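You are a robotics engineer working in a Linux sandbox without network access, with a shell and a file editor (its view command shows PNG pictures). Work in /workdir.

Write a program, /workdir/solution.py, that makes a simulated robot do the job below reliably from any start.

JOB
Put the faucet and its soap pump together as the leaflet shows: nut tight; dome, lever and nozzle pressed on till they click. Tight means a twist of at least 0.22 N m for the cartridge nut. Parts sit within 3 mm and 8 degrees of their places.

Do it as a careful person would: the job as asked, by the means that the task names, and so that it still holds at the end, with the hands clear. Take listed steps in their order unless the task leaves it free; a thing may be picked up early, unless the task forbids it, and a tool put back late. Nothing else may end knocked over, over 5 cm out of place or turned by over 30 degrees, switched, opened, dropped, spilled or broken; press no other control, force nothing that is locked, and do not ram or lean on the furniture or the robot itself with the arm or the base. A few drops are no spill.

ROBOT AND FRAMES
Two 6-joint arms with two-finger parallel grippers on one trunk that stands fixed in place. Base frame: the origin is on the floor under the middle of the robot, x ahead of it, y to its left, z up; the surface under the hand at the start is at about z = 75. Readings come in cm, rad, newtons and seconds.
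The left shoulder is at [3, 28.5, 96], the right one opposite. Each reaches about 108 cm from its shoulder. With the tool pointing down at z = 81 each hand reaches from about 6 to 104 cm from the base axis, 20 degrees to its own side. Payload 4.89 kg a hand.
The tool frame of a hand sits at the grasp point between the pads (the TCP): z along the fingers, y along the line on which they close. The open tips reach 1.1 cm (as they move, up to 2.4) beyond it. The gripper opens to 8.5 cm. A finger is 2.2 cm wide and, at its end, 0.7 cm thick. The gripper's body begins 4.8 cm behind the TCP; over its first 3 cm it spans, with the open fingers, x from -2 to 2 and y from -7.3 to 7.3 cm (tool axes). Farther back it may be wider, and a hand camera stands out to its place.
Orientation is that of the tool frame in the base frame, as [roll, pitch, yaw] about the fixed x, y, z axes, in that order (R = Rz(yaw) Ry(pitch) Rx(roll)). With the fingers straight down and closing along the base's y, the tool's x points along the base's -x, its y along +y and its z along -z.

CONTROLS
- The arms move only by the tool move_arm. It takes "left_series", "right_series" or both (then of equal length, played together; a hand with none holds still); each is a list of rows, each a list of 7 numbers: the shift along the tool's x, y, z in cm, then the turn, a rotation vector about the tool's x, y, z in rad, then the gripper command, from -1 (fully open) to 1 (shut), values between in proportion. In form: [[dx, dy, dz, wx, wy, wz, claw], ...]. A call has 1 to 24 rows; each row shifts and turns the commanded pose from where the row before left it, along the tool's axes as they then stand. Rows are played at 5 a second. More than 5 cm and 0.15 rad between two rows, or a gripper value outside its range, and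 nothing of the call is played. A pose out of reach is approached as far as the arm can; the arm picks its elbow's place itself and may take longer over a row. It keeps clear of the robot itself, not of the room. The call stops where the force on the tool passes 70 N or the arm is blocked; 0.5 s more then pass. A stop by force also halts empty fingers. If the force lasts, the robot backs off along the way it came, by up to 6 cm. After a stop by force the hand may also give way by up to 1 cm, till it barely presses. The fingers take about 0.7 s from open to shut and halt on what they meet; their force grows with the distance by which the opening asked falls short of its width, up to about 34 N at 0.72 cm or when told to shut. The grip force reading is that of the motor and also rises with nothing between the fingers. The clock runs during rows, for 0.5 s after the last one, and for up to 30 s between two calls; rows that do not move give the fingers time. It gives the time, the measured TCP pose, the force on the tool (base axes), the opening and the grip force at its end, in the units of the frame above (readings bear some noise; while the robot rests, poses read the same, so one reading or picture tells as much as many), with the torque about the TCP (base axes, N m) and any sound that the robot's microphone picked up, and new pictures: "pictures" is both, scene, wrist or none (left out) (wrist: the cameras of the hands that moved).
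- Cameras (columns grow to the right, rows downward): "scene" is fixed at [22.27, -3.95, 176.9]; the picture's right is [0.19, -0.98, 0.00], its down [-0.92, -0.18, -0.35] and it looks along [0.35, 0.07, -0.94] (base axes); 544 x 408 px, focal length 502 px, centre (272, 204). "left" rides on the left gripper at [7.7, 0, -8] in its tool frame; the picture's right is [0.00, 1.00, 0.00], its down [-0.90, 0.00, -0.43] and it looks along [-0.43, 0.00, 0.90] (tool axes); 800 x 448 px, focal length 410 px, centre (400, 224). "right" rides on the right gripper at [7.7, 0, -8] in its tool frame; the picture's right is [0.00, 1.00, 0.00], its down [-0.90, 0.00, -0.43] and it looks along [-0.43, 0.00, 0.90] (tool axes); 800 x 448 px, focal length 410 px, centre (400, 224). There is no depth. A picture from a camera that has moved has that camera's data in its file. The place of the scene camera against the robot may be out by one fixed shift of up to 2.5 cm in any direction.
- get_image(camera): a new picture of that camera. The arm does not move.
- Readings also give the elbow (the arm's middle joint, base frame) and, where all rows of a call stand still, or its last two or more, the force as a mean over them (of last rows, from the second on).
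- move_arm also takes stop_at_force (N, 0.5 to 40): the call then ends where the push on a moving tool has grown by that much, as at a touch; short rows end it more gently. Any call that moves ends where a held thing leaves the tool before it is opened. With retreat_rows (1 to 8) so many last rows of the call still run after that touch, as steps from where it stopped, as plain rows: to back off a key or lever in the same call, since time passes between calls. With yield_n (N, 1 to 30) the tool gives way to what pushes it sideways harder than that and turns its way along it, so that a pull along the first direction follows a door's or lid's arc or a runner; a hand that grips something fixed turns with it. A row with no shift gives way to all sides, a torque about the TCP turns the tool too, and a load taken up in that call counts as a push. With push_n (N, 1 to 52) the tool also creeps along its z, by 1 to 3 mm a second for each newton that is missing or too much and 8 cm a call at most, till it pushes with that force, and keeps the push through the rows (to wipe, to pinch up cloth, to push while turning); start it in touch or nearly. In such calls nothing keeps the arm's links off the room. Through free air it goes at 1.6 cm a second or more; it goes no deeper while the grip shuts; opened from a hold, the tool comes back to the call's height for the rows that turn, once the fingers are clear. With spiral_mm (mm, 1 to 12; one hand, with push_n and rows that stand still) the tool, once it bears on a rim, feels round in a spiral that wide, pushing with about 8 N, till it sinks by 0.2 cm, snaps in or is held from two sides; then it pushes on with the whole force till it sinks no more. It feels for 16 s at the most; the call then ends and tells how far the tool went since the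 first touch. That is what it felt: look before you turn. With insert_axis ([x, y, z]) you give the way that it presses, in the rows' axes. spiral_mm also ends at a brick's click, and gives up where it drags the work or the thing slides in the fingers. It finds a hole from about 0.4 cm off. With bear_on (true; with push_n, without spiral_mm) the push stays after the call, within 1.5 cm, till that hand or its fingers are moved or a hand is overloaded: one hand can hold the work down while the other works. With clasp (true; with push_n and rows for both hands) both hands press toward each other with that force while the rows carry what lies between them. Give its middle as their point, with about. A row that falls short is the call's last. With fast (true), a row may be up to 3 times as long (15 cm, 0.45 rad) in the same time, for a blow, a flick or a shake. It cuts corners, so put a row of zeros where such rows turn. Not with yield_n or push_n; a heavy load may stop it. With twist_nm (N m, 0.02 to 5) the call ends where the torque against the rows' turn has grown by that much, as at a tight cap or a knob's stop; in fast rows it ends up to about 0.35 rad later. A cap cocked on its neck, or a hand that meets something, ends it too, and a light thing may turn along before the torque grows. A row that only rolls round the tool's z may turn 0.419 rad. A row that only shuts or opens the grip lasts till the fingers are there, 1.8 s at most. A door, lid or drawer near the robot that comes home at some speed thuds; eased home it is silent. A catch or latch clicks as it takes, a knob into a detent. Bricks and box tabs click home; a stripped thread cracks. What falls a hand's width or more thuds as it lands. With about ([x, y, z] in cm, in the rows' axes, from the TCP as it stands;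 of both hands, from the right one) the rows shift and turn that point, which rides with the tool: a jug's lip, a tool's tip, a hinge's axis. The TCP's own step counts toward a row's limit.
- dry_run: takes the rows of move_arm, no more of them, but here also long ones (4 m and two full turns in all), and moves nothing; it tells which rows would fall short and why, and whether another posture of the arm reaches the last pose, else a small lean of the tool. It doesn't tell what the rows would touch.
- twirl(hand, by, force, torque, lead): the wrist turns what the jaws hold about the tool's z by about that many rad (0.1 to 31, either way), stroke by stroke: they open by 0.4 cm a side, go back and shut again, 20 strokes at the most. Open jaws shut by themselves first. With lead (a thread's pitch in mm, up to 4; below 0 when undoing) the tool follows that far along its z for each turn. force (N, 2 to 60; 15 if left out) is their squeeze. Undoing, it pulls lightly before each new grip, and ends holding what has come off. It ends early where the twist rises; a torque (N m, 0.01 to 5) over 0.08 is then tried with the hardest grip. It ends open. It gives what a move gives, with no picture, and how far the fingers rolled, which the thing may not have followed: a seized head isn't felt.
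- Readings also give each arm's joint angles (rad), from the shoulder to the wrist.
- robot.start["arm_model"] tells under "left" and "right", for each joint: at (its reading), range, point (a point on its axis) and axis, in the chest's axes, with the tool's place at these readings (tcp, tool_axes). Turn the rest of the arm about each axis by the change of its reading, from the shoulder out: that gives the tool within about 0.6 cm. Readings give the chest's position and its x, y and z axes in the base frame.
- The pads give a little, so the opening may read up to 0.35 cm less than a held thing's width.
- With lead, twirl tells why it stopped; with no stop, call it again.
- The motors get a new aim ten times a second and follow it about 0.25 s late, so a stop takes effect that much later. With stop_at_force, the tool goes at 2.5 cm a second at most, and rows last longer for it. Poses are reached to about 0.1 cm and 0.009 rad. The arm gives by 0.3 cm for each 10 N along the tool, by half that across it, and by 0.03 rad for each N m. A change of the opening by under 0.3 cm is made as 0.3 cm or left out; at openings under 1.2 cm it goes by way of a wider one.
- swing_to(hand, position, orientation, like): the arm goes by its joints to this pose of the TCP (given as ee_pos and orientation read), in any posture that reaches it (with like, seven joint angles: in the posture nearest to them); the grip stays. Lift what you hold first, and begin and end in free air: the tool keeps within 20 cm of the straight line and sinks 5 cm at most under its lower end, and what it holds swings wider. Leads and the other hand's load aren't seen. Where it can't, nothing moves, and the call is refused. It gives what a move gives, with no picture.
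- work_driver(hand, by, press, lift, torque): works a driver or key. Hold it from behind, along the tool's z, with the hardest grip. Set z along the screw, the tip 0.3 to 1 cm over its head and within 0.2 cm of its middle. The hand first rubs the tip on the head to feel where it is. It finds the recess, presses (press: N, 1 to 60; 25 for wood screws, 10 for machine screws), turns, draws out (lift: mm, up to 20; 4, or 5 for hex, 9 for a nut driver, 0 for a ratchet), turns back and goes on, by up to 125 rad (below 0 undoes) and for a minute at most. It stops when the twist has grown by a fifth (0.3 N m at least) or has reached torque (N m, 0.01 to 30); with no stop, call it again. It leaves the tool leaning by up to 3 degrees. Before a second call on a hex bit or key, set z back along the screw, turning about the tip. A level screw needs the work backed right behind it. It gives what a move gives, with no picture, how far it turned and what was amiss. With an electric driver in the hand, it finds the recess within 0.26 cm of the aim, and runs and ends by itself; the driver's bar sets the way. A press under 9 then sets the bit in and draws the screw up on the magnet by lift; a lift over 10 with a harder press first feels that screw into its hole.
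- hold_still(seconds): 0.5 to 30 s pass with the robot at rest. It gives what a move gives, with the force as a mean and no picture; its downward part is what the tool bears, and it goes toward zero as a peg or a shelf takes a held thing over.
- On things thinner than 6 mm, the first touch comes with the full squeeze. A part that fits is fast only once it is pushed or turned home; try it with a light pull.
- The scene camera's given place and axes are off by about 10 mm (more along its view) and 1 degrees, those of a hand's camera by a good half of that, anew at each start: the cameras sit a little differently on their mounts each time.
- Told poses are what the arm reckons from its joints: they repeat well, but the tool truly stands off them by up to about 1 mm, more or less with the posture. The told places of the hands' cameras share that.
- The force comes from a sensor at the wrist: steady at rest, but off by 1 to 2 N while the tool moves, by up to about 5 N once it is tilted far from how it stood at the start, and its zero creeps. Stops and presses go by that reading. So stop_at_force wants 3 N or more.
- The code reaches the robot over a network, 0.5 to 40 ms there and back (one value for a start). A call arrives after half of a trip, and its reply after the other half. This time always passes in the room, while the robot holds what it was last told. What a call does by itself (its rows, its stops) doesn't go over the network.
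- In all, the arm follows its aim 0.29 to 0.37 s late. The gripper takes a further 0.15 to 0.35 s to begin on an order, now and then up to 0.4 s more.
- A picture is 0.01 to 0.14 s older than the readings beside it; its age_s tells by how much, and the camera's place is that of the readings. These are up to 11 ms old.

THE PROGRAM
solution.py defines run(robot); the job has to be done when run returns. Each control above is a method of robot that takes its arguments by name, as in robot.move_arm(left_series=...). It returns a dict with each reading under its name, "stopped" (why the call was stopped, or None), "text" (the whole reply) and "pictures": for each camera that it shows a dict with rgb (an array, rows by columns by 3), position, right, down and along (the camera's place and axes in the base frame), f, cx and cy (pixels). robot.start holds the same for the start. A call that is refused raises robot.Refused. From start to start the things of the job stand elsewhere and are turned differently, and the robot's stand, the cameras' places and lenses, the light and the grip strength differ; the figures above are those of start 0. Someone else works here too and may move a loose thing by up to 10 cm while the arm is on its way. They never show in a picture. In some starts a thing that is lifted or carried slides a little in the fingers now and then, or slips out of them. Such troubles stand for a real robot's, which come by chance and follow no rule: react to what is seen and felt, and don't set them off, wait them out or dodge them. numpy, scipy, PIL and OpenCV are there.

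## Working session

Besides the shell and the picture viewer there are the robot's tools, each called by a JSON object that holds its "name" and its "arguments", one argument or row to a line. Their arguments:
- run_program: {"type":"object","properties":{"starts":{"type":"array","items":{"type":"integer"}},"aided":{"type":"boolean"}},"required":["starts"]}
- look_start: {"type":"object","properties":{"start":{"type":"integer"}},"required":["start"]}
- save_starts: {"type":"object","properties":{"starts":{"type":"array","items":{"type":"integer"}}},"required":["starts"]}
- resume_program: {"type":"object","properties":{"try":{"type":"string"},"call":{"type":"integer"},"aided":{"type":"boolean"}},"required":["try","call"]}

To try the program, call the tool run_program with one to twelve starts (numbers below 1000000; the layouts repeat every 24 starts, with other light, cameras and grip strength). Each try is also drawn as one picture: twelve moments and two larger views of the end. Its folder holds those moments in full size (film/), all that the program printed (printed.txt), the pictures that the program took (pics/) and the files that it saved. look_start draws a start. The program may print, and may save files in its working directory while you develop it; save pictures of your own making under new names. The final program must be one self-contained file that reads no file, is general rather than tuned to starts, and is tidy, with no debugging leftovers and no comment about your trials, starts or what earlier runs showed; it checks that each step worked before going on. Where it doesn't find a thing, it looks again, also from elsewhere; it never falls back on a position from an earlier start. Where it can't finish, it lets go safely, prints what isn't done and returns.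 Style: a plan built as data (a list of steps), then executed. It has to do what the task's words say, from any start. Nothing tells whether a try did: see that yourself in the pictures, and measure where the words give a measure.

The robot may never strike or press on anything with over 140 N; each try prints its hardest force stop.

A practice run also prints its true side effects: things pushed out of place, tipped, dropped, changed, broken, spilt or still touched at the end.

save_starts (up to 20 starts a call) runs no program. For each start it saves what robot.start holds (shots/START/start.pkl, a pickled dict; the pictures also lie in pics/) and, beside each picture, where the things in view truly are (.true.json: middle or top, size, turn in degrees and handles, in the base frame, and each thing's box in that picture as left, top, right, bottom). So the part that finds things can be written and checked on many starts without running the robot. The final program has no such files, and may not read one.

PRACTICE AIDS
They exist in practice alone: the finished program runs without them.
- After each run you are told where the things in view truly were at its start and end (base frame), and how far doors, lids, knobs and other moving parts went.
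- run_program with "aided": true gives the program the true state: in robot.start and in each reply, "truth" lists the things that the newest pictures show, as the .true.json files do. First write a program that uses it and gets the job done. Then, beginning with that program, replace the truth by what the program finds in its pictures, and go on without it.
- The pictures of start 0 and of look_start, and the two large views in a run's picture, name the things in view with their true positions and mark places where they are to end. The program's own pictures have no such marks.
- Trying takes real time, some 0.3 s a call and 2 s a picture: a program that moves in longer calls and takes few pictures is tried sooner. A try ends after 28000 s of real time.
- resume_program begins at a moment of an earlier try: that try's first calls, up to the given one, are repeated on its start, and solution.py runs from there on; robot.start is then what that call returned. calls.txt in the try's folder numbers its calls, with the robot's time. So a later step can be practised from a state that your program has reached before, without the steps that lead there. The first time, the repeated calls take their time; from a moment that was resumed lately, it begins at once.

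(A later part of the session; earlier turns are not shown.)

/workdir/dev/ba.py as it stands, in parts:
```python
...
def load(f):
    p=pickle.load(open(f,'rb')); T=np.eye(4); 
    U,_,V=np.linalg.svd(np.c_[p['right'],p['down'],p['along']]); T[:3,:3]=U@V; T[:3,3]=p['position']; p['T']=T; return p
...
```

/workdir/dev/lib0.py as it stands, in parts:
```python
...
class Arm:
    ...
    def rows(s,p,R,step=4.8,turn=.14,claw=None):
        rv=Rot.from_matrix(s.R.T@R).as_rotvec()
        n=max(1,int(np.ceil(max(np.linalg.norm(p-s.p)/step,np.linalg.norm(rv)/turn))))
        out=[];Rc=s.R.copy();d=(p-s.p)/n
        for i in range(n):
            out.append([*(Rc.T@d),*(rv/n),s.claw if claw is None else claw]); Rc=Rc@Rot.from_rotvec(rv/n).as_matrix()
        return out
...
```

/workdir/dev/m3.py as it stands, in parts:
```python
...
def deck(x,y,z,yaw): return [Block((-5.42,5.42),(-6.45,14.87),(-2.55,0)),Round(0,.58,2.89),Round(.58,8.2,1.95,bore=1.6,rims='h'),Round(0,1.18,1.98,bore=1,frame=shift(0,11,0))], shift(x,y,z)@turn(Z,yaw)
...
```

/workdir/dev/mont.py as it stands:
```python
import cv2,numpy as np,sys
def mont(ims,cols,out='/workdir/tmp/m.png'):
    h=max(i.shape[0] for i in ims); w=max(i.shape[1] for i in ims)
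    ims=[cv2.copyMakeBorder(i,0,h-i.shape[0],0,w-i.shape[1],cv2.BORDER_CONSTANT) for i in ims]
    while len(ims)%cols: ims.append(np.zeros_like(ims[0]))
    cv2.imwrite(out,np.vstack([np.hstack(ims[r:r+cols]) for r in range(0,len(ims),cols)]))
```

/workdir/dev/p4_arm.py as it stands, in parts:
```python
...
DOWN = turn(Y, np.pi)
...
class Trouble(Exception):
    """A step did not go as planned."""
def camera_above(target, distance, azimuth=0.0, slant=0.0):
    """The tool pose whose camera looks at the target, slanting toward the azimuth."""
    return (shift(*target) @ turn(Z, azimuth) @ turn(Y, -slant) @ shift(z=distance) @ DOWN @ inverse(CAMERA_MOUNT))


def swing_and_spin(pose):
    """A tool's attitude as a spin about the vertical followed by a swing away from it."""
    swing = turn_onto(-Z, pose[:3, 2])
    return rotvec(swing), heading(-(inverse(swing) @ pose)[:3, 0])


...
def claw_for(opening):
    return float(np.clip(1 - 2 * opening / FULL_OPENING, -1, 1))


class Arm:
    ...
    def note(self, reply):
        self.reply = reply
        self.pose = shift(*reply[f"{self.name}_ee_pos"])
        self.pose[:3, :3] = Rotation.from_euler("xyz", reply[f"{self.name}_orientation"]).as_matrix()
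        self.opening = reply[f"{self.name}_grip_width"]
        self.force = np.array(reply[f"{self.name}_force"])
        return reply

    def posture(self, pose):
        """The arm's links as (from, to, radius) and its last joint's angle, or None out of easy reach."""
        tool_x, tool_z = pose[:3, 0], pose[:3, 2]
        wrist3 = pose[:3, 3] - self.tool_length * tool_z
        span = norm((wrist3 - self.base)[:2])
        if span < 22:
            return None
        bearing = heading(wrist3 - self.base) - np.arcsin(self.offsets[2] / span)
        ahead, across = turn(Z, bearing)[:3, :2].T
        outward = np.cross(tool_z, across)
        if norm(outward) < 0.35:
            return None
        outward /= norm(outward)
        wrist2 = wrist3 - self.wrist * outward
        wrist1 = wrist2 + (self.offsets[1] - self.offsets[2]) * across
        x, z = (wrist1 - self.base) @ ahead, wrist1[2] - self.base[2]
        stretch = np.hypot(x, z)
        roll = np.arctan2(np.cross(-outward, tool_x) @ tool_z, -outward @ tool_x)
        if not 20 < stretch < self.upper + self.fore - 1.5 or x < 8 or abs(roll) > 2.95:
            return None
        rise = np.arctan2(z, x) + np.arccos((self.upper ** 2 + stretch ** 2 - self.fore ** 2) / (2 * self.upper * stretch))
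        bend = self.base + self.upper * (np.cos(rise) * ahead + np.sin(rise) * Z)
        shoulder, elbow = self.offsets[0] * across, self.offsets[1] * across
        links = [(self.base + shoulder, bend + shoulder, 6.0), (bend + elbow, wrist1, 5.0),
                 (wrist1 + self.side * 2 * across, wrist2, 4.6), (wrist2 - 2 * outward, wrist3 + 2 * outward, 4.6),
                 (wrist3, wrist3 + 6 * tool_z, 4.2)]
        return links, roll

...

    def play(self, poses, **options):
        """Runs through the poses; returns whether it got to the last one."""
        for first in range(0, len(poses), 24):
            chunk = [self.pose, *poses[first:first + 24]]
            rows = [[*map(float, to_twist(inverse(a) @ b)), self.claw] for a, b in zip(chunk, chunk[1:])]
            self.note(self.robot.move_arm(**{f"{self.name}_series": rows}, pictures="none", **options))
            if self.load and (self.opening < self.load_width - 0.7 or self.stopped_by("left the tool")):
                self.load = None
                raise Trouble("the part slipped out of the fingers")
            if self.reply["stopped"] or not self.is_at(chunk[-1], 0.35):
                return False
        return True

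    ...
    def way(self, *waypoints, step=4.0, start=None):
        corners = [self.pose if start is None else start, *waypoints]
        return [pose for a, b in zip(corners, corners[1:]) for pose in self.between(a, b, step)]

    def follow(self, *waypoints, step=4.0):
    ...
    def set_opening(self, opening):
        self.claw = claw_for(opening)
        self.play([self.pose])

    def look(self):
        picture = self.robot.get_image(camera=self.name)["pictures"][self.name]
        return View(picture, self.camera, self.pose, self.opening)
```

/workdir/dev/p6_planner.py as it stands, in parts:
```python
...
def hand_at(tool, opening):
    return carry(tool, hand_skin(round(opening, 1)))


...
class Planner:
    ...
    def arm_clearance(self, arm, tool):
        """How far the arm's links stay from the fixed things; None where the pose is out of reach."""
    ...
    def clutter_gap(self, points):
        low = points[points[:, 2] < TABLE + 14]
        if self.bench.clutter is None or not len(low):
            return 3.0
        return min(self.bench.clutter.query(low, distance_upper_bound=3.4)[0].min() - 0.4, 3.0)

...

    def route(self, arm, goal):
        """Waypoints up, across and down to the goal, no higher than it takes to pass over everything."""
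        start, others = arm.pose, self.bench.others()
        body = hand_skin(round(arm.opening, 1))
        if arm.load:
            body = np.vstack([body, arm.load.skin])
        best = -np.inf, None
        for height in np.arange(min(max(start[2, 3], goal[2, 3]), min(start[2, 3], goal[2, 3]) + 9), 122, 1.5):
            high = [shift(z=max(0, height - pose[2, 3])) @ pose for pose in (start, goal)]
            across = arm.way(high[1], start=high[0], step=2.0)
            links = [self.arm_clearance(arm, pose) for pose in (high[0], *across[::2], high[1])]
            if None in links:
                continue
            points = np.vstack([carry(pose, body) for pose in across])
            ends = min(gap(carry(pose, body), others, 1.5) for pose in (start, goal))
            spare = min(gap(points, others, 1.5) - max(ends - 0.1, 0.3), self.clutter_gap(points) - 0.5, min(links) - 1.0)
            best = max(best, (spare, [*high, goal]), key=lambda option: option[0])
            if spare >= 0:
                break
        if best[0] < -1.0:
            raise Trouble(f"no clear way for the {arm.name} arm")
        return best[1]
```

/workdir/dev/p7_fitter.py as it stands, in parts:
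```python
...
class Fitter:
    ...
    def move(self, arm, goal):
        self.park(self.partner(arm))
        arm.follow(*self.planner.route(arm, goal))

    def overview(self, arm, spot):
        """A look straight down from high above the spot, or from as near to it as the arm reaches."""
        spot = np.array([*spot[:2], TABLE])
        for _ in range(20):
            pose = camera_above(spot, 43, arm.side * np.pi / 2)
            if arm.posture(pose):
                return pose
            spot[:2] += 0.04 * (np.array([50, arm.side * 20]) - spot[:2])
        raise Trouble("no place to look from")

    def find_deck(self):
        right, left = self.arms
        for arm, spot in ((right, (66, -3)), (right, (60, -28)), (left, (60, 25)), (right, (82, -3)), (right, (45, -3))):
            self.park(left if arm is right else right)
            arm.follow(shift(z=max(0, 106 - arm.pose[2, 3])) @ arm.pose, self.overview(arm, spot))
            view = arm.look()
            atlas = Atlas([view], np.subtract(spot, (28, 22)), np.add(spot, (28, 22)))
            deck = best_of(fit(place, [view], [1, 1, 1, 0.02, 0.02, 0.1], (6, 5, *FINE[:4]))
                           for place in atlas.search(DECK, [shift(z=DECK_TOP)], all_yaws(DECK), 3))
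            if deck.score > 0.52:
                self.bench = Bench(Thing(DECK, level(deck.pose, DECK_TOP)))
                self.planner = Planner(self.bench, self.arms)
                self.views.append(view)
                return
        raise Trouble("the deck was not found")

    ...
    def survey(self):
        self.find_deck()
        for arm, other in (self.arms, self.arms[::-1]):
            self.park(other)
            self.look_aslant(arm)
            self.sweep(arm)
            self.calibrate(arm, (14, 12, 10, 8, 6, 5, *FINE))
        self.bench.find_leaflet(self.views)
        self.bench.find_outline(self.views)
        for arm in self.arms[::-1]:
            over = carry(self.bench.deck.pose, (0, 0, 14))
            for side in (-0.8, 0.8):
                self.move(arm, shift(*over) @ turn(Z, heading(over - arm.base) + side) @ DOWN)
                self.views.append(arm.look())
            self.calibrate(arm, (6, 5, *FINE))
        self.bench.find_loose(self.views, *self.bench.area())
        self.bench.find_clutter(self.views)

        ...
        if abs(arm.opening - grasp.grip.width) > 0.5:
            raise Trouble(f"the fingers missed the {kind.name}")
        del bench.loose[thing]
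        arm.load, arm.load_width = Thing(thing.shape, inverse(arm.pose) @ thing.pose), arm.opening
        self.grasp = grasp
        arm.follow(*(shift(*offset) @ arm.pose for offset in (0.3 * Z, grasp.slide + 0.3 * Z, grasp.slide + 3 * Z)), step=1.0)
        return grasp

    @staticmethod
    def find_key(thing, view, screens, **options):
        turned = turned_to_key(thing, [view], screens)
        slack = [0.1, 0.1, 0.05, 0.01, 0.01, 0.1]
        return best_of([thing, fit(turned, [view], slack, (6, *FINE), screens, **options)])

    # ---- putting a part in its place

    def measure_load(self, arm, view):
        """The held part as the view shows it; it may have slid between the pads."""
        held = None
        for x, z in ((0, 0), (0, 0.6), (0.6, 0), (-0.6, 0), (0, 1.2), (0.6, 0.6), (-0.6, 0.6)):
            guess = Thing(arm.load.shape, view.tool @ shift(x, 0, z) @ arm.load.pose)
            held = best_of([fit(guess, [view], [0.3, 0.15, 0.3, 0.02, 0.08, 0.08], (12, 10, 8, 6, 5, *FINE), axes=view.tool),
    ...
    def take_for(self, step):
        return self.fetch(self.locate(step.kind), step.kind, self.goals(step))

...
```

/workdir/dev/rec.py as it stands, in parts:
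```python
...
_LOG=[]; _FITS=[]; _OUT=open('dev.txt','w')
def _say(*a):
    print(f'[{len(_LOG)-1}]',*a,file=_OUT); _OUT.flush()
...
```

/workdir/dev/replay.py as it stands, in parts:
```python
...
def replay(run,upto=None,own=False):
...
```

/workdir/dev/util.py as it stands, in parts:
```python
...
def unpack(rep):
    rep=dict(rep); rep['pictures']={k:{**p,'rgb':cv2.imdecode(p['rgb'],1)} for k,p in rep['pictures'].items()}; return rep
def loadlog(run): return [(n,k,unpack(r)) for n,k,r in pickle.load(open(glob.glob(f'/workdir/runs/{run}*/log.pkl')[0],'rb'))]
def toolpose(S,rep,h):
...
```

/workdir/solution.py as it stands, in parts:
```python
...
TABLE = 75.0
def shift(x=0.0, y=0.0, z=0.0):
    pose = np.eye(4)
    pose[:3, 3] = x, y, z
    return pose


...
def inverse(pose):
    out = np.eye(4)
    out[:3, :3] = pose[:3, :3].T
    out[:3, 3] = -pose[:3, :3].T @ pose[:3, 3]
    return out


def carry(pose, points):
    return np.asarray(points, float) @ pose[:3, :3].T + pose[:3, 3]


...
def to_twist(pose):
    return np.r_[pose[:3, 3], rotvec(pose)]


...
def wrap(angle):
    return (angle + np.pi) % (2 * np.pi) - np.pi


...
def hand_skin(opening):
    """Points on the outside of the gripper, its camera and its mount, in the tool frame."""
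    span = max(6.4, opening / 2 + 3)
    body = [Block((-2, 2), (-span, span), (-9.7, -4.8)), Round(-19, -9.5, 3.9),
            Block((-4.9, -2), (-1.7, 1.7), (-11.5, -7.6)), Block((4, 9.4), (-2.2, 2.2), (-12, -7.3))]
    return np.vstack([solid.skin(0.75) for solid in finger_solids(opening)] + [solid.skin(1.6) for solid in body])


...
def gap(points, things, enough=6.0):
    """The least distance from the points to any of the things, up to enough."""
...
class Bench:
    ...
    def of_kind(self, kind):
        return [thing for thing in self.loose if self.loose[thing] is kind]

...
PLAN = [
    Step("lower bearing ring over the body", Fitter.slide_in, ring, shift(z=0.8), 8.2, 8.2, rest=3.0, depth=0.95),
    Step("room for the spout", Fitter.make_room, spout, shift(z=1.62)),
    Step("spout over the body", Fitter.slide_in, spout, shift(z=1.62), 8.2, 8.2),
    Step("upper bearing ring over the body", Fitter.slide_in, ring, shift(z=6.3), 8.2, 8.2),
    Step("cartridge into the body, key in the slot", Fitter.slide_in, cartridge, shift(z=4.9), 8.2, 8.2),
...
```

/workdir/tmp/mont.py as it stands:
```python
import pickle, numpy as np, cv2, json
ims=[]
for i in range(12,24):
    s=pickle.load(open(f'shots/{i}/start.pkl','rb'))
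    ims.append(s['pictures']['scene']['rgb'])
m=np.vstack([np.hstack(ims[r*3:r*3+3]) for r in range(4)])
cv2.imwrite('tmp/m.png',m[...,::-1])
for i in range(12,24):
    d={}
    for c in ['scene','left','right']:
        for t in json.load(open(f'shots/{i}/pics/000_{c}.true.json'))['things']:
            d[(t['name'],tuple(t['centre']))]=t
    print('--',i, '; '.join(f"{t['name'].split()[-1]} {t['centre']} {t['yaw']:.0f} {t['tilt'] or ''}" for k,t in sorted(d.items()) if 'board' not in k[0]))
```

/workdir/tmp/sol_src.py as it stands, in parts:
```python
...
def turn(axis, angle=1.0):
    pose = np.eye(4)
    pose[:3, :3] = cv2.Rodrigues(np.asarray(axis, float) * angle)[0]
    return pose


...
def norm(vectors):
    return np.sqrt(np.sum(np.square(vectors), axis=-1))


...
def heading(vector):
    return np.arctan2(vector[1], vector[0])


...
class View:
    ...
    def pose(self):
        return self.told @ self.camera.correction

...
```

```bash
cd /workdir/dev; python show.py 013_start0 66 104 2>&1 | tail -3; cp ../tmp/m.png ../tmp/m1.png;  python show.py 013_start8 165 81 2>&1 | tail -3; python -c "
import cv2,numpy as np
a=cv2.imread('../tmp/m1.png');b=cv2.imread('../tmp/m.png');cv2.imwrite('../tmp/m.png',cv2.resize(np.hstack([a,b]),None,fx=.8,fy=.8,interpolation=cv2.INTER_AREA))"
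```

```text
(no output)
```

View /workdir/tmp/m.png

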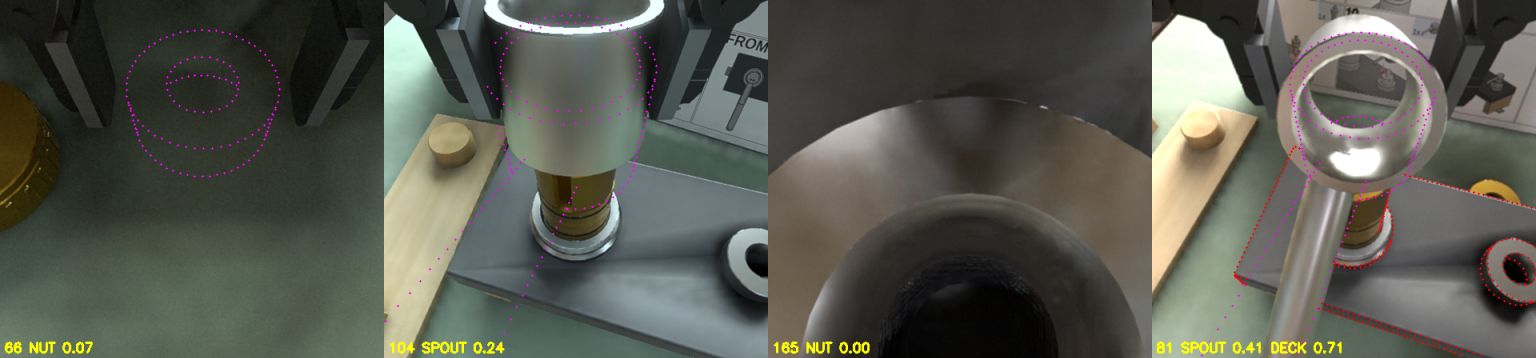

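```bash
cd /workdir/dev; grep -E "^\[(9[0-9]|10[01])\]" ../runs/013_start0/dev.txt | cut -c1-150; grep -E "^\[(6[0-9]|7[0-9]|80)\]" ../runs/013_start8/dev.txt | cut -c1-150 | grep -v "PUMP\|REST\|CART\|NOZ\|RING"; grep get_image ../runs/013_start0/calls.txt | tail -7 | tr '\n' ' '
```

```text
[90]   fit SPOUT 0.65 moved [0.14 0.02 0.11] [ 0.3 -0.5  0.3] in deck [-8.4  -7.21 -6.37]
[92] move_arm l 12 {'stop_at_force': 5.0} pos [74.3, 6.07, 80.48] F [-0.4, 0.5, -0.4] w 6.53 0.0 
[93] move_arm l 5 {'stop_at_force': 5.0} pos [74.43, 5.92, 78.94] F [-0.5, 0.4, 0.5] w 6.53 0.0 
[94]   fit SPOUT 0.64 moved [ 0.04 -0.01 -0.06] [-0.3 -0.4  0.4] in deck [-8.37 -7.23 -6.44]
[95] move_arm l 1 {} pos [74.44, 5.92, 78.95] F [-0.5, -0.2, 0.3] w 5.2 33.3 
[99]   fit SPOUT 0.25 moved [-0.04 -0.12  0.03] [-0.1  1.9 -1.3] in deck [-0.04 -0.03  9.33]
[99]   fit SPOUT 0.2 moved [-0.12 -0.09 -0.05] [-0.1  0.1 -0.6] in deck [-0.12  0.    8.65]
[99]   fit SPOUT 0.22 moved [-0.4  -0.07 -0.11] [-0.7  4.8 -3.3] in deck [0.18 0.18 9.2 ]
[99]   fit SPOUT 0.26 moved [0.1  0.02 0.01] [ 1.3 -2.1  1.2] in deck [-0.48 -0.04  9.31]
[99]   fit SPOUT 0.19 moved [ 0.13 -0.01 -0.23] [ 0.1  0.6 -1.6] in deck [0.13 0.09 7.87]
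[99]   fit SPOUT 0.2 moved [ 0.06 -0.04 -0.11] [-0.1 -0.1 -0.8] in deck [0.64 0.21 8.6 ]
[99]   fit SPOUT 0.26 moved [ 0.23  0.05 -0.03] [ 0.5 -1.5 -1.3] in deck [-0.35 -0.01  8.67]
[99]   fit DECK 0.8 moved [0.02 0.01 0.  ] [0. 0. 0.] in deck [0.02 0.01 0.  ]
[60] CHOOSE bearing ring right cost 3.4 at [ 55.71 -19.49  75.02] open 1.4 tilt 0.0 spin 180.0 slide [0. 0.] cpu 1.7
[60] CHOOSE cartridge right cost 3.6 at [47.03 -6.72 75.03] open 1.4 tilt 0.0 spin 30.0 slide [0. 0.] cpu 2.9
[60] CHOOSE soap pump right cost 2.9 at [75.63 -3.95 75.03] open 1.4 tilt 0.0 spin 180.0 slide [0. 0.] cpu 1.4
[60] CHOOSE spout right cost 3.3 at [56.73 -4.96 75.69] open 1.4 tilt 0.0 spin 15.0 slide [0. 0.] cpu 1.0
[62]   fit SPOUT 0.75 moved [-0.01 -0.01  0.09] [-0.3  0.4  0.3] in deck [ 9.77 -6.56 -6.23]
[64] move_arm r 13 {'stop_at_force': 5.0} pos [56.3, -3.8, 80.44] F [0.3, 0.1, 0.1] w 6.53 0.0 
[65] move_arm r 5 {'stop_at_force': 5.0} pos [56.48, -4.1, 79.11] F [0.1, -0.1, 0.2] w 6.53 0.0 
[66]   fit SPOUT 0.7 moved [0.05 0.04 0.  ] [ 0.2 -0.4 -0.5] in deck [ 9.82 -6.6  -6.24]
[67] move_arm r 1 {} pos [56.48, -4.1, 79.12] F [0.2, 0.0, 0.1] w 5.2 33.6 
[70]   fit SPOUT 0.29 moved [0.1  0.   0.02] [-0.2  1.1 -1. ] in deck [ 0.11 -0.    9.23]
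[70]   fit SPOUT 0.4 moved [ 0.2   0.06 -0.37] [ 0.1 -0.7 -0.9] in deck [0.21 0.06 8.24]
[70]   fit SPOUT 0.36 moved [ 0.23 -0.02 -0.19] [-0.2 -0.2 -1.5] in deck [0.82 0.13 9.02]
[70]   fit SPOUT 0.33 moved [-0.11  0.06  0.14] [-0.3  0.8 -1.7] in deck [-0.68 -0.1   9.35]
[70]   fit SPOUT 0.42 moved [ 0.19  0.02 -0.12] [ 0.1 -1.1 -0.7] in deck [0.2  0.01 7.89]
[70]   fit SPOUT 0.37 moved [ 0.1   0.02 -0.15] [ 0.3 -0.1 -1.6] in deck [0.69 0.17 8.46]
[70]   fit SPOUT 0.28 moved [ 0.07  0.12 -0.07] [ 0.2 -0.8 -2.1] in deck [-0.5  -0.04  8.54]
[70]   fit DECK 0.73 moved [0.02 0.01 0.  ] [ 0. -0. -0.] in deck [0.02 0.01 0.  ]
[72]   fit SPOUT 0.34 moved [ 0.04 -0.   -0.03] [-0.   0.1 -0.8] in deck [ 0.09 -0.09  9.05]
[72]   fit SPOUT 0.34 moved [ 0.23  0.06 -0.  ] [ 0.5 -2.6 -1.2] in deck [ 0.27 -0.03  8.48]
[72]   fit SPOUT 0.32 moved [ 0.12  0.02 -0.01] [ 0.4 -1.  -2. ] in deck [0.75 0.1  9.06]
[72]   fit SPOUT 0.33 moved [ 0.16  0.02 -0.13] [ 0.1 -0.8  0.6] in deck [-0.37 -0.23  8.97]
[72]   fit SPOUT 0.32 moved [0.   0.   0.07] [-0.5  1.2 -2. ] in deck [ 0.03 -0.09  7.95]
[72]   fit SPOUT 0.32 moved [-0.24 -0.07 -0.14] [-0.9  3.8 -2.2] in deck [0.38 0.01 8.33]
[72]   fit SPOUT 0.34 moved [-0.07 -0.01 -0.17] [-0.6  0.7 -0. ] in deck [-0.61 -0.26  8.33]
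[72]   fit DECK 0.69 moved [ 0.01 -0.    0.01] [ 0.  -0.  -0.1] in deck [ 0.01 -0.    0.01]
[74]   fit SPOUT 0.38 moved [-0.01  0.03 -0.02] [ 0.3 -1.5 -0.2] in deck [-0.    0.03  9.08]
[74]   fit SPOUT 0.32 moved [-0.05  0.    0.08] [-0.5  1.  -1. ] in deck [-0.08 -0.    8.59]
[74]   fit SPOUT 0.33 moved [-0.01 -0.06 -0.09] [-0.4  1.3 -1.6] in deck [0.57 0.11 8.98]
[74]   fit SPOUT 0.28 moved [-0.06 -0.03 -0.1 ] [ 0.1 -0.4 -0.9] in deck [-0.63 -0.2   9.04]
[74]   fit SPOUT 0.31 moved [-0.11  0.07 -0.03] [-0.5  2.2 -2.1] in deck [-0.17  0.06  7.88]
[74]   fit SPOUT 0.35 moved [-0.14 -0.   -0.2 ] [-0.3  1.6 -2.2] in deck [0.41 0.16 8.27]
[74]   fit SPOUT 0.36 moved [-0.01 -0.02 -0.01] [ 0.1 -0.3  1. ] in deck [-0.61 -0.2   8.53]
[74]   fit DECK 0.7 moved [ 0.03 -0.01  0.  ] [ 0. -0. -0.] in deck [ 0.03 -0.01  0.  ]
[76] move_arm r 3 {'stop_at_force': 5.0} pos [66.35, -11.48, 96.15] F [0.7, -0.1, -2.0] w 5.2 33.4 stopped in row 3 (right hand): touch
[77] move_arm r 12 {'push_n': 9, 'insert_axis': [0.08888255169172028, 0.010550531764785775, 0.9959862339833058], 'spiral_mm': 3} pos [66.01, -11.67, 9
[78] move_arm r 14 {'stop_at_force': 5.0} pos [66.0, -11.67, 94.53] F [-0.1, 0.1, -2.2] w 5.2 34.1 stopped in row 2 (right hand): touch
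86 190.5 s get_image 90 208.4 s get_image 94 214.3 s get_image 99 222.7 s get_image 102 225.3 s get_image 104 226.9 s get_image 107 232.7 s get_image 
```

```bash
cd /workdir/dev; cat > raw.py <<'E'
"""raw.py scale run:call ... -> plain wrist pictures side by side"""
from util import *
ims=[]; sc=float(sys.argv[1])
for a in sys.argv[2:]:
    run,calls=a.split(':'); log=pickle.load(open(glob.glob(f'/workdir/runs/{run}')[0]+'/log.pkl','rb'))
    for c in map(int,calls.split(',')):
        n,k,r=log[c]; im=unpack(r)['pictures'][k['camera']]['rgb'][::-1,::-1,::-1]
        im=cv2.resize(im if sc>0 else im[:,140:660],None,fx=abs(sc),fy=abs(sc),interpolation=cv2.INTER_AREA); cv2.putText(im,f'{run[4:]} {c}',(5,im.shape[0]-6),0,.5,(0,255,255),1); ims.append(im)
mont(ims,min(len(ims),1600//ims[0].shape[1]))
E
python raw.py -0.6 013_start0:94,99,107 013_start8:66,70; python - <<'E'
from util import *
for run,a,b in (('013_start0',93,99),('013_start8',65,70),('012_start0',82,86)):
    log=pickle.load(open(f'/workdir/runs/{run}/log.pkl','rb'))
    for i in range(a,b):
        n,k,r=log[i]
        if n=='move_arm':
            h='left' if 'left_series' in k else 'right'; R=np.array(k[h+'_series'])
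            print(run,i,len(R),r[h+'_ee_pos'],r[h+'_orientation'],r[h+'_force'],r[h+'_torque'],r[h+'_grip_width'],'maxrot',np.linalg.norm(R[:,3:6],axis=1).max().round(2))
E
```

```text
013_start0 93 5 [74.43, 5.92, 78.94] [-3.075, 0.155, 3.112] [-0.5, 0.4, 0.5] [-0.06, -0.05, -0.02] 6.53 maxrot 0.0
013_start0 95 1 [74.44, 5.92, 78.95] [-3.075, 0.155, 3.112] [-0.5, -0.2, 0.3] [0.01, -0.05, -0.01] 5.2 maxrot 0.0
013_start0 96 6 [75.1, 5.59, 81.95] [-3.075, 0.157, 3.112] [-0.9, -0.1, -2.8] [-0.01, -0.17, -0.02] 5.2 maxrot 0.0
013_start0 97 10 [66.55, -1.54, 94.87] [-3.14, 0.007, -2.88] [3.1, 3.0, 3.8] [-0.05, -0.18, 0.02] 5.01 maxrot 0.08
013_start0 98 2 [66.57, -1.62, 94.68] [-3.14, -0.004, -2.885] [0.1, 2.0, 9.4] [0.05, -0.06, 0.03] 5.01 maxrot 0.01
013_start8 65 5 [56.48, -4.1, 79.11] [-3.075, 0.239, 2.164] [0.1, -0.1, 0.2] [0.0, 0.02, -0.03] 6.53 maxrot 0.0
013_start8 67 1 [56.48, -4.1, 79.12] [-3.075, 0.239, 2.164] [0.2, 0.0, 0.1] [-0.03, -0.02, -0.02] 5.2 maxrot 0.0
013_start8 68 6 [56.49, -4.17, 82.03] [-3.075, 0.239, 2.163] [0.9, 0.9, -2.7] [-0.2, 0.07, -0.08] 5.2 maxrot 0.0
013_start8 69 18 [66.47, -11.48, 94.67] [3.14, 0.0, -2.885] [-0.2, -1.1, -1.3] [-0.05, -0.04, -0.01] 5.2 maxrot 0.11
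012_start0 82 5 [74.48, 6.04, 78.99] [-3.077, 0.162, 3.108] [-1.0, 0.6, -0.3] [-0.11, -0.14, -0.03] 6.53 maxrot 0.0
012_start0 83 1 [74.49, 6.03, 79.01] [-3.077, 0.164, 3.108] [-1.1, 0.7, -0.5] [-0.12, -0.15, -0.02] 5.2 maxrot 0.0
012_start0 84 7 [75.81, 5.23, 82.06] [-3.072, 0.162, 3.108] [-0.6, 0.3, -3.1] [-0.09, -0.21, -0.03] 5.2 maxrot 0.0
012_start0 85 10 [66.58, -1.42, 94.53] [3.135, 0.003, -2.882] [-0.6, 0.5, -1.9] [-0.06, -0.2, -0.01] 5.2 maxrot 0.09
```

View /workdir/tmp/m.png

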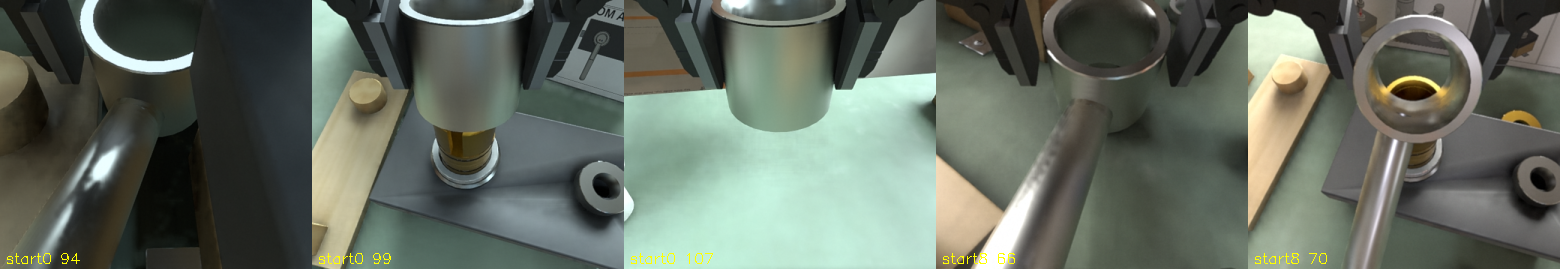

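```bash
cd /workdir/dev; cat > /tmp/a.py <<'E'
import sys; sys.path.insert(0,'/workdir/dev')
from replay import *
def why(S,arm,pose):
    tool_x, tool_z = pose[:3, 0], pose[:3, 2]
    wrist3 = pose[:3, 3] - arm.tool_length * tool_z
    span = S.norm((wrist3 - arm.base)[:2])
    bearing = S.heading(wrist3 - arm.base) - np.arcsin(arm.offsets[2] / span)
    ahead, across = S.turn(S.Z, bearing)[:3, :2].T
    outward = np.cross(tool_z, across); o=S.norm(outward); outward/=o
    wrist2 = wrist3 - arm.wrist * outward
    wrist1 = wrist2 + (arm.offsets[1] - arm.offsets[2]) * across
    x, z = (wrist1 - arm.base) @ ahead, wrist1[2] - arm.base[2]
    roll = np.arctan2(np.cross(-outward, tool_x) @ tool_z, -outward @ tool_x)
    return np.array([span,o,np.hypot(x,z)-arm.upper-arm.fore,x,roll])
run,upto=sys.argv[1],int(sys.argv[2])
S,f,fr,vs=replay(run,upto+1)
L=fr.get('route')
if L is None: print(list(fr))
arm=L['arm']; print(run,list(fr)[-4:],L['start'][:3,3],L['goal'][:3,3],L['best'][0],why(S,arm,L['start']),why(S,arm,L['goal']))
E
(python /tmp/a.py 013_start3 34; python /tmp/a.py 013_start10 79 ) 2>&1 | grep -v "^ \|Trace" & (python /tmp/a.py 013_start2 54; python /tmp/a.py 013_start9 129 ) 2>&1 | grep -v "^ \|Trace"; wait; python - <<'E'
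import pickle,numpy as np
log=pickle.load(open('/workdir/runs/013_start3/log.pkl','rb')); m=log[0][2]['arm_model']['left']
print({k:np.round(v,2).tolist() for k,v in m.items()})
E
```

```text
sol.Trouble: no clear way for the left arm
013_start3 ['run', 'survey', 'move', 'route'] [ 78.36   9.06 107.41] [ 66.52 -16.41  96.  ] -inf [75.87  0.91 -9.2  64.7  -1.71] [84.13  1.   -4.75 73.06  0.96]
sol.Trouble: no clear way for the left arm

During handling of the above exception, another exception occurred:

sol.Trouble: no clear way for the left arm
013_start10 ['look_around', 'move', 'park', 'route'] [ 67.49  -7.26 102.52] [ 50.    45.51 110.46] -inf [84.93  1.   -0.76 74.17  0.24] [ 46.15   0.93 -29.68  34.5   -0.92]
sol.Trouble: no clear way for the left arm
013_start2 ['take_for', 'fetch', 'move', 'route'] [ 89.35  26.84 107.49] [93.24 24.43 84.25] -inf [83.56  0.9  -1.69 72.48 -1.46] [88.85  1.   -2.89 77.83  0.21]
sol.Trouble: no clear way for the left arm
013_start9 ['take_for', 'fetch', 'move', 'route'] [ 87.86  14.67 107.39] [91.32 10.72 87.86] -inf [83.65  0.9  -1.97 72.57 -1.62] [88.51  0.97 -2.81 77.51 -1.72]Traceback (most recent call last):
  File "<stdin>", line 3, in <module>
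    return _wrapfunc(a, 'round', decimals=decimals, out=out)
    return _wrapit(obj, method, *args, **kwds)
    result = getattr(arr, method)(*args, **kwds)
numpy._core._exceptions._UFuncOutputCastingError: Cannot cast ufunc 'multiply' output from dtype('float64') to dtype('bool') with casting rule 'same_kind'
```

```bash
cd /workdir/dev; cat > ed.py <<'E'
def sub(f,a,b):
    f='/workdir/dev/'+f; s=open(f).read(); assert s.count(a)==1,(f,a,s.count(a)); open(f,'w').write(s.replace(a,b))
def between(f,start,end,b):
    """replaces from the start marker up to (not including) the end marker"""
    f='/workdir/dev/'+f; s=open(f).read(); assert s.count(start)==1,(f,start,s.count(start)); i=s.index(start); j=len(s) if end is None else s.index(end,i+1); open(f,'w').write(s[:i]+b+s[j:])
E
python - <<'E'
from ed import *
between('p4_arm.py','    def posture(self, pose):','    def play(self','''    def wrist_joints(self, pose):
        """The arm's plane (ahead and across), the axis of its middle wrist joint, and its three wrist points."""
        wrist3 = pose[:3, 3] - self.tool_length * pose[:3, 2]
        bearing = heading(wrist3 - self.base) - np.arcsin(self.offsets[2] / max(norm((wrist3 - self.base)[:2]), 20))
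        ahead, across = turn(Z, bearing)[:3, :2].T
        outward = np.cross(pose[:3, 2], across)
        outward /= norm(outward) + 1e-9
        wrist2 = wrist3 - self.wrist * outward
        return ahead, across, outward, wrist2 + (self.offsets[1] - self.offsets[2]) * across, wrist2, wrist3

    def reined(self, pose):
        """The pose drawn level toward the shoulder as far as it is out of reach."""
        for _ in range(3):
            ahead, _, _, wrist1, _, _ = self.wrist_joints(pose)
            limit = np.sqrt(max((self.upper + self.fore - 1.7) ** 2 - (wrist1[2] - self.base[2]) ** 2, 0))
            excess = (wrist1 - self.base) @ ahead - limit
            if excess <= 0:
                break
            pose = shift(*-excess * ahead) @ pose
        return pose

    def posture(self, pose):
        """The arm's links as (from, to, radius) and its last joint's angle, or None out of easy reach."""
        tool_x, tool_z = pose[:3, 0], pose[:3, 2]
        ahead, across, outward, wrist1, wrist2, wrist3 = self.wrist_joints(pose)
        x, z = (wrist1 - self.base) @ ahead, wrist1[2] - self.base[2]
        stretch = np.hypot(x, z)
        roll = np.arctan2(np.cross(-outward, tool_x) @ tool_z, -outward @ tool_x)
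        if not 20 < stretch < self.upper + self.fore - 1.5 or x < 8 or abs(roll) > 2.95 or abs(tool_z @ across) > 0.93:
            return None
        rise = np.arctan2(z, x) + np.arccos((self.upper ** 2 + stretch ** 2 - self.fore ** 2) / (2 * self.upper * stretch))
        bend = self.base + self.upper * (np.cos(rise) * ahead + np.sin(rise) * Z)
        shoulder, elbow = self.offsets[0] * across, self.offsets[1] * across
        links = [(self.base + shoulder, bend + shoulder, 6.0), (bend + elbow, wrist1, 5.0),
                 (wrist1 + self.side * 2 * across, wrist2, 4.6), (wrist2 - 2 * outward, wrist3 + 2 * outward, 4.6),
                 (wrist3, wrist3 + 6 * tool_z, 4.2)]
        return links, roll

    def roll(self, pose):
        outward = self.wrist_joints(pose)[2]
        return np.arctan2(np.cross(-outward, pose[:3, 0]) @ pose[:3, 2], -outward @ pose[:3, 0])

    def between(self, start, end, step):
        """Poses on a straight way to the end, eased in and out, turning the way round that the wrist allows."""
        (swing0, spin0), (swing1, spin1) = swing_and_spin(start), swing_and_spin(end)
        spin = wrap(spin1 - spin0)
        spin += 2 * np.pi * round((self.roll(start) - self.roll(end) - spin) / (2 * np.pi))
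        count = int(max(norm(end[:3, 3] - start[:3, 3]) / step, np.hypot(spin, norm(swing1 - swing0)) / 0.11)) + 1
        strides = np.r_[1 / 3, 2 / 3, np.ones(count - 2), 2 / 3, 1 / 3] if count > 1 and step > 1.8 else np.ones(count)
        poses = [shift(*(start[:3, 3] + t * (end[:3, 3] - start[:3, 3]))) @ turn(swing0 + t * (swing1 - swing0))
                 @ turn(Z, spin0 + t * spin) @ DOWN for t in np.cumsum(strides[:-1]) / strides.sum()]
        return [*map(self.reined, poses), end] if step > 1.8 else [*poses, end]

''')
sub('p4_arm.py','''        roll = np.arctan2(np.cross(-outward, tool_x) @ tool_z, -outward @ tool_x)
        if not 20''','''        if not 20''')
sub('p4_arm.py','''        tool_x, tool_z = pose[:3, 0], pose[:3, 2]
        ahead, across, outward, wrist1''','''        tool_z, roll = pose[:3, 2], self.roll(pose)
        ahead, across, outward, wrist1''')
between('p6_planner.py','    def route(self',None,'''    def route(self, arm, goal):
        """Waypoints up, across and down to the goal, no higher than it takes to pass over everything."""
        start, others = arm.pose, self.bench.others()
        body = hand_skin(round(arm.opening, 1))
        if arm.load:
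            body = np.vstack([body, arm.load.skin])
        best = -np.inf, None
        for height in np.arange(min(max(start[2, 3], goal[2, 3]), min(start[2, 3], goal[2, 3]) + 12), 124, 1.0):
            high = [arm.reined(shift(z=max(0, height - pose[2, 3])) @ pose) for pose in (start, goal)]
            across = [high[0], *arm.way(high[1], start=high[0], step=2.0)]
            links = [self.arm_clearance(arm, pose) for pose in (*across[::2], high[1])]
            if None in links:
                continue
            points = np.vstack([carry(pose, body) for pose in across])
            spare = min(gap(points, others, 2) - 1.5, self.clutter_gap(points) - 0.5, min(links) - 1.0)
            best = max(best, (spare, [*high, goal]), key=lambda option: option[0])
            if spare >= 0:
                break
        if best[0] < -1.2:
            raise Trouble(f"no clear way for the {arm.name} arm")
        return best[1]
''')
between('p7_fitter.py','    def overview(self','    def find_deck','''    @staticmethod
    def overview(arm, spot):
        """A look straight down from high above the spot, or from as near to it as the arm reaches."""
        return arm.reined(camera_above((*spot[:2], TABLE), 43, arm.side * np.pi / 2))

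''')
sub('p7_fitter.py','self.move(arm, shift(*over) @ turn(Z, heading(over - arm.base) + side) @ DOWN)','self.move(arm, arm.reined(shift(*over) @ turn(Z, heading(over - arm.base) + side) @ DOWN))')
sub('p7_fitter.py','''        arm.follow(*self.planner.route(arm, goal))
''','''        arm.follow(*self.planner.route(arm, goal), step=2.5 if arm.load else 4.0)
''')
E
cat > drops.py <<'E'


# ---- drop experiment (aided): drops every part on its way and takes pictures of where it lies
_NAMES={'bearing ring':'bearing ring','spout':'swivel spout','cartridge':'faucet cartridge','soap pump':'soap pump','cartridge nut':'cartridge nut','dome':'dome cover','lever':'faucet lever','nozzle':'pump nozzle'}
def _run(robot):
    f=Fitter(robot); f.survey(); rng=np.random.default_rng(int(abs(robot.start['left_ee_pos'][0])*1000)); cases=[]
    steps=[s for s in PLAN if s.action is not Fitter.make_room]
    for step in [steps[i] for i in (7,6,8,3,5,4,0,1)]:
        try:
            if not f.bench.of_kind(step.kind): continue
            g=f.take_for(step); arm=g.arm
            goal=shift(z=step.clear+.9-step.seat[2,3])@g.goal@inverse(arm.load.pose)
            poses=arm.way(*f.planner.route(arm,goal),step=2.5); k=int(rng.integers(1,len(poses)+1))
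            poses=(poses+poses[-1:]*4)[:k+3]; held=arm.load; arm.load=None
            while len(poses)>24: arm.play(poses[:8]); poses=poses[8:]
            ch=[arm.pose,*poses]; rows=[[*map(float,to_twist(inverse(a)@b)),claw_for(arm.opening+.35) if i>=len(poses)-4 else 1.0] for i,(a,b) in enumerate(zip(ch,ch[1:]))]
            arm.note(robot.move_arm(**{arm.name+'_series':rows},pictures='none')); arm.claw=rows[-1][-1]
            spot=(arm.pose@held.pose)[:3,3]; arm.set_opening(8); arm.follow(shift(z=5)@arm.pose)
            case=dict(kind=step.kind.name,spot=spot,loose=[(k.name,t.pose,t.score) for t,k in f.bench.loose.items()],calls=[],close=[])
            arm=f.arms[int(spot[1]>0)]; truth=[]
            for off in (-9*X,9*X):
                f.move(arm,f.overview(arm,spot+off)); arm.look(); case['calls'].append(len(_LOG)-1); truth+=_LOG[-1][2].get('truth') or []
            old=[t.middle for t in f.bench.of_kind(step.kind)]
            truth=[t for t in truth if t['name']==_NAMES[step.kind.name] and not any(norm(np.array(t['centre'])-o)<1 for o in old)]
            case['truth']=truth[0] if truth else None; _say('DROP',step.kind.name,spot,truth[:1]); cases.append(case)
            if truth:
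                c=np.array(truth[0]['centre'])
                for az,sl in ((0,.1),(1.6,.5),(-1.6,.5)):
                    p=arm.reined(camera_above(c,27,heading(c-arm.base)+az,sl))
                    if arm.posture(p) and gap(hand_at(p,8),f.bench.others())>2 and f.planner.arm_clearance(arm,p)>2:
                        f.move(arm,p); arm.look(); case['close'].append(len(_LOG)-1)
        except Trouble:
            for a in f.arms:
                a.load=None
                if a.pose[2,3]<100: a.set_opening(min(a.opening+1,8)); a.follow(a.pose@shift(z=-7))
        _pickle.dump(dict(cases=cases,deck=f.bench.deck.pose,leaflet=f.bench.leaflet.pose,outline=f.bench.outline,cams={a.name:a.camera.correction for a in f.arms}),open('drops.pkl','wb'))
E
cd ..; cat dev/p[0-9]_*.py dev/rec.py dev/drops.py > solution.py; python -m py_compile solution.py
```

```text
(no output)
```

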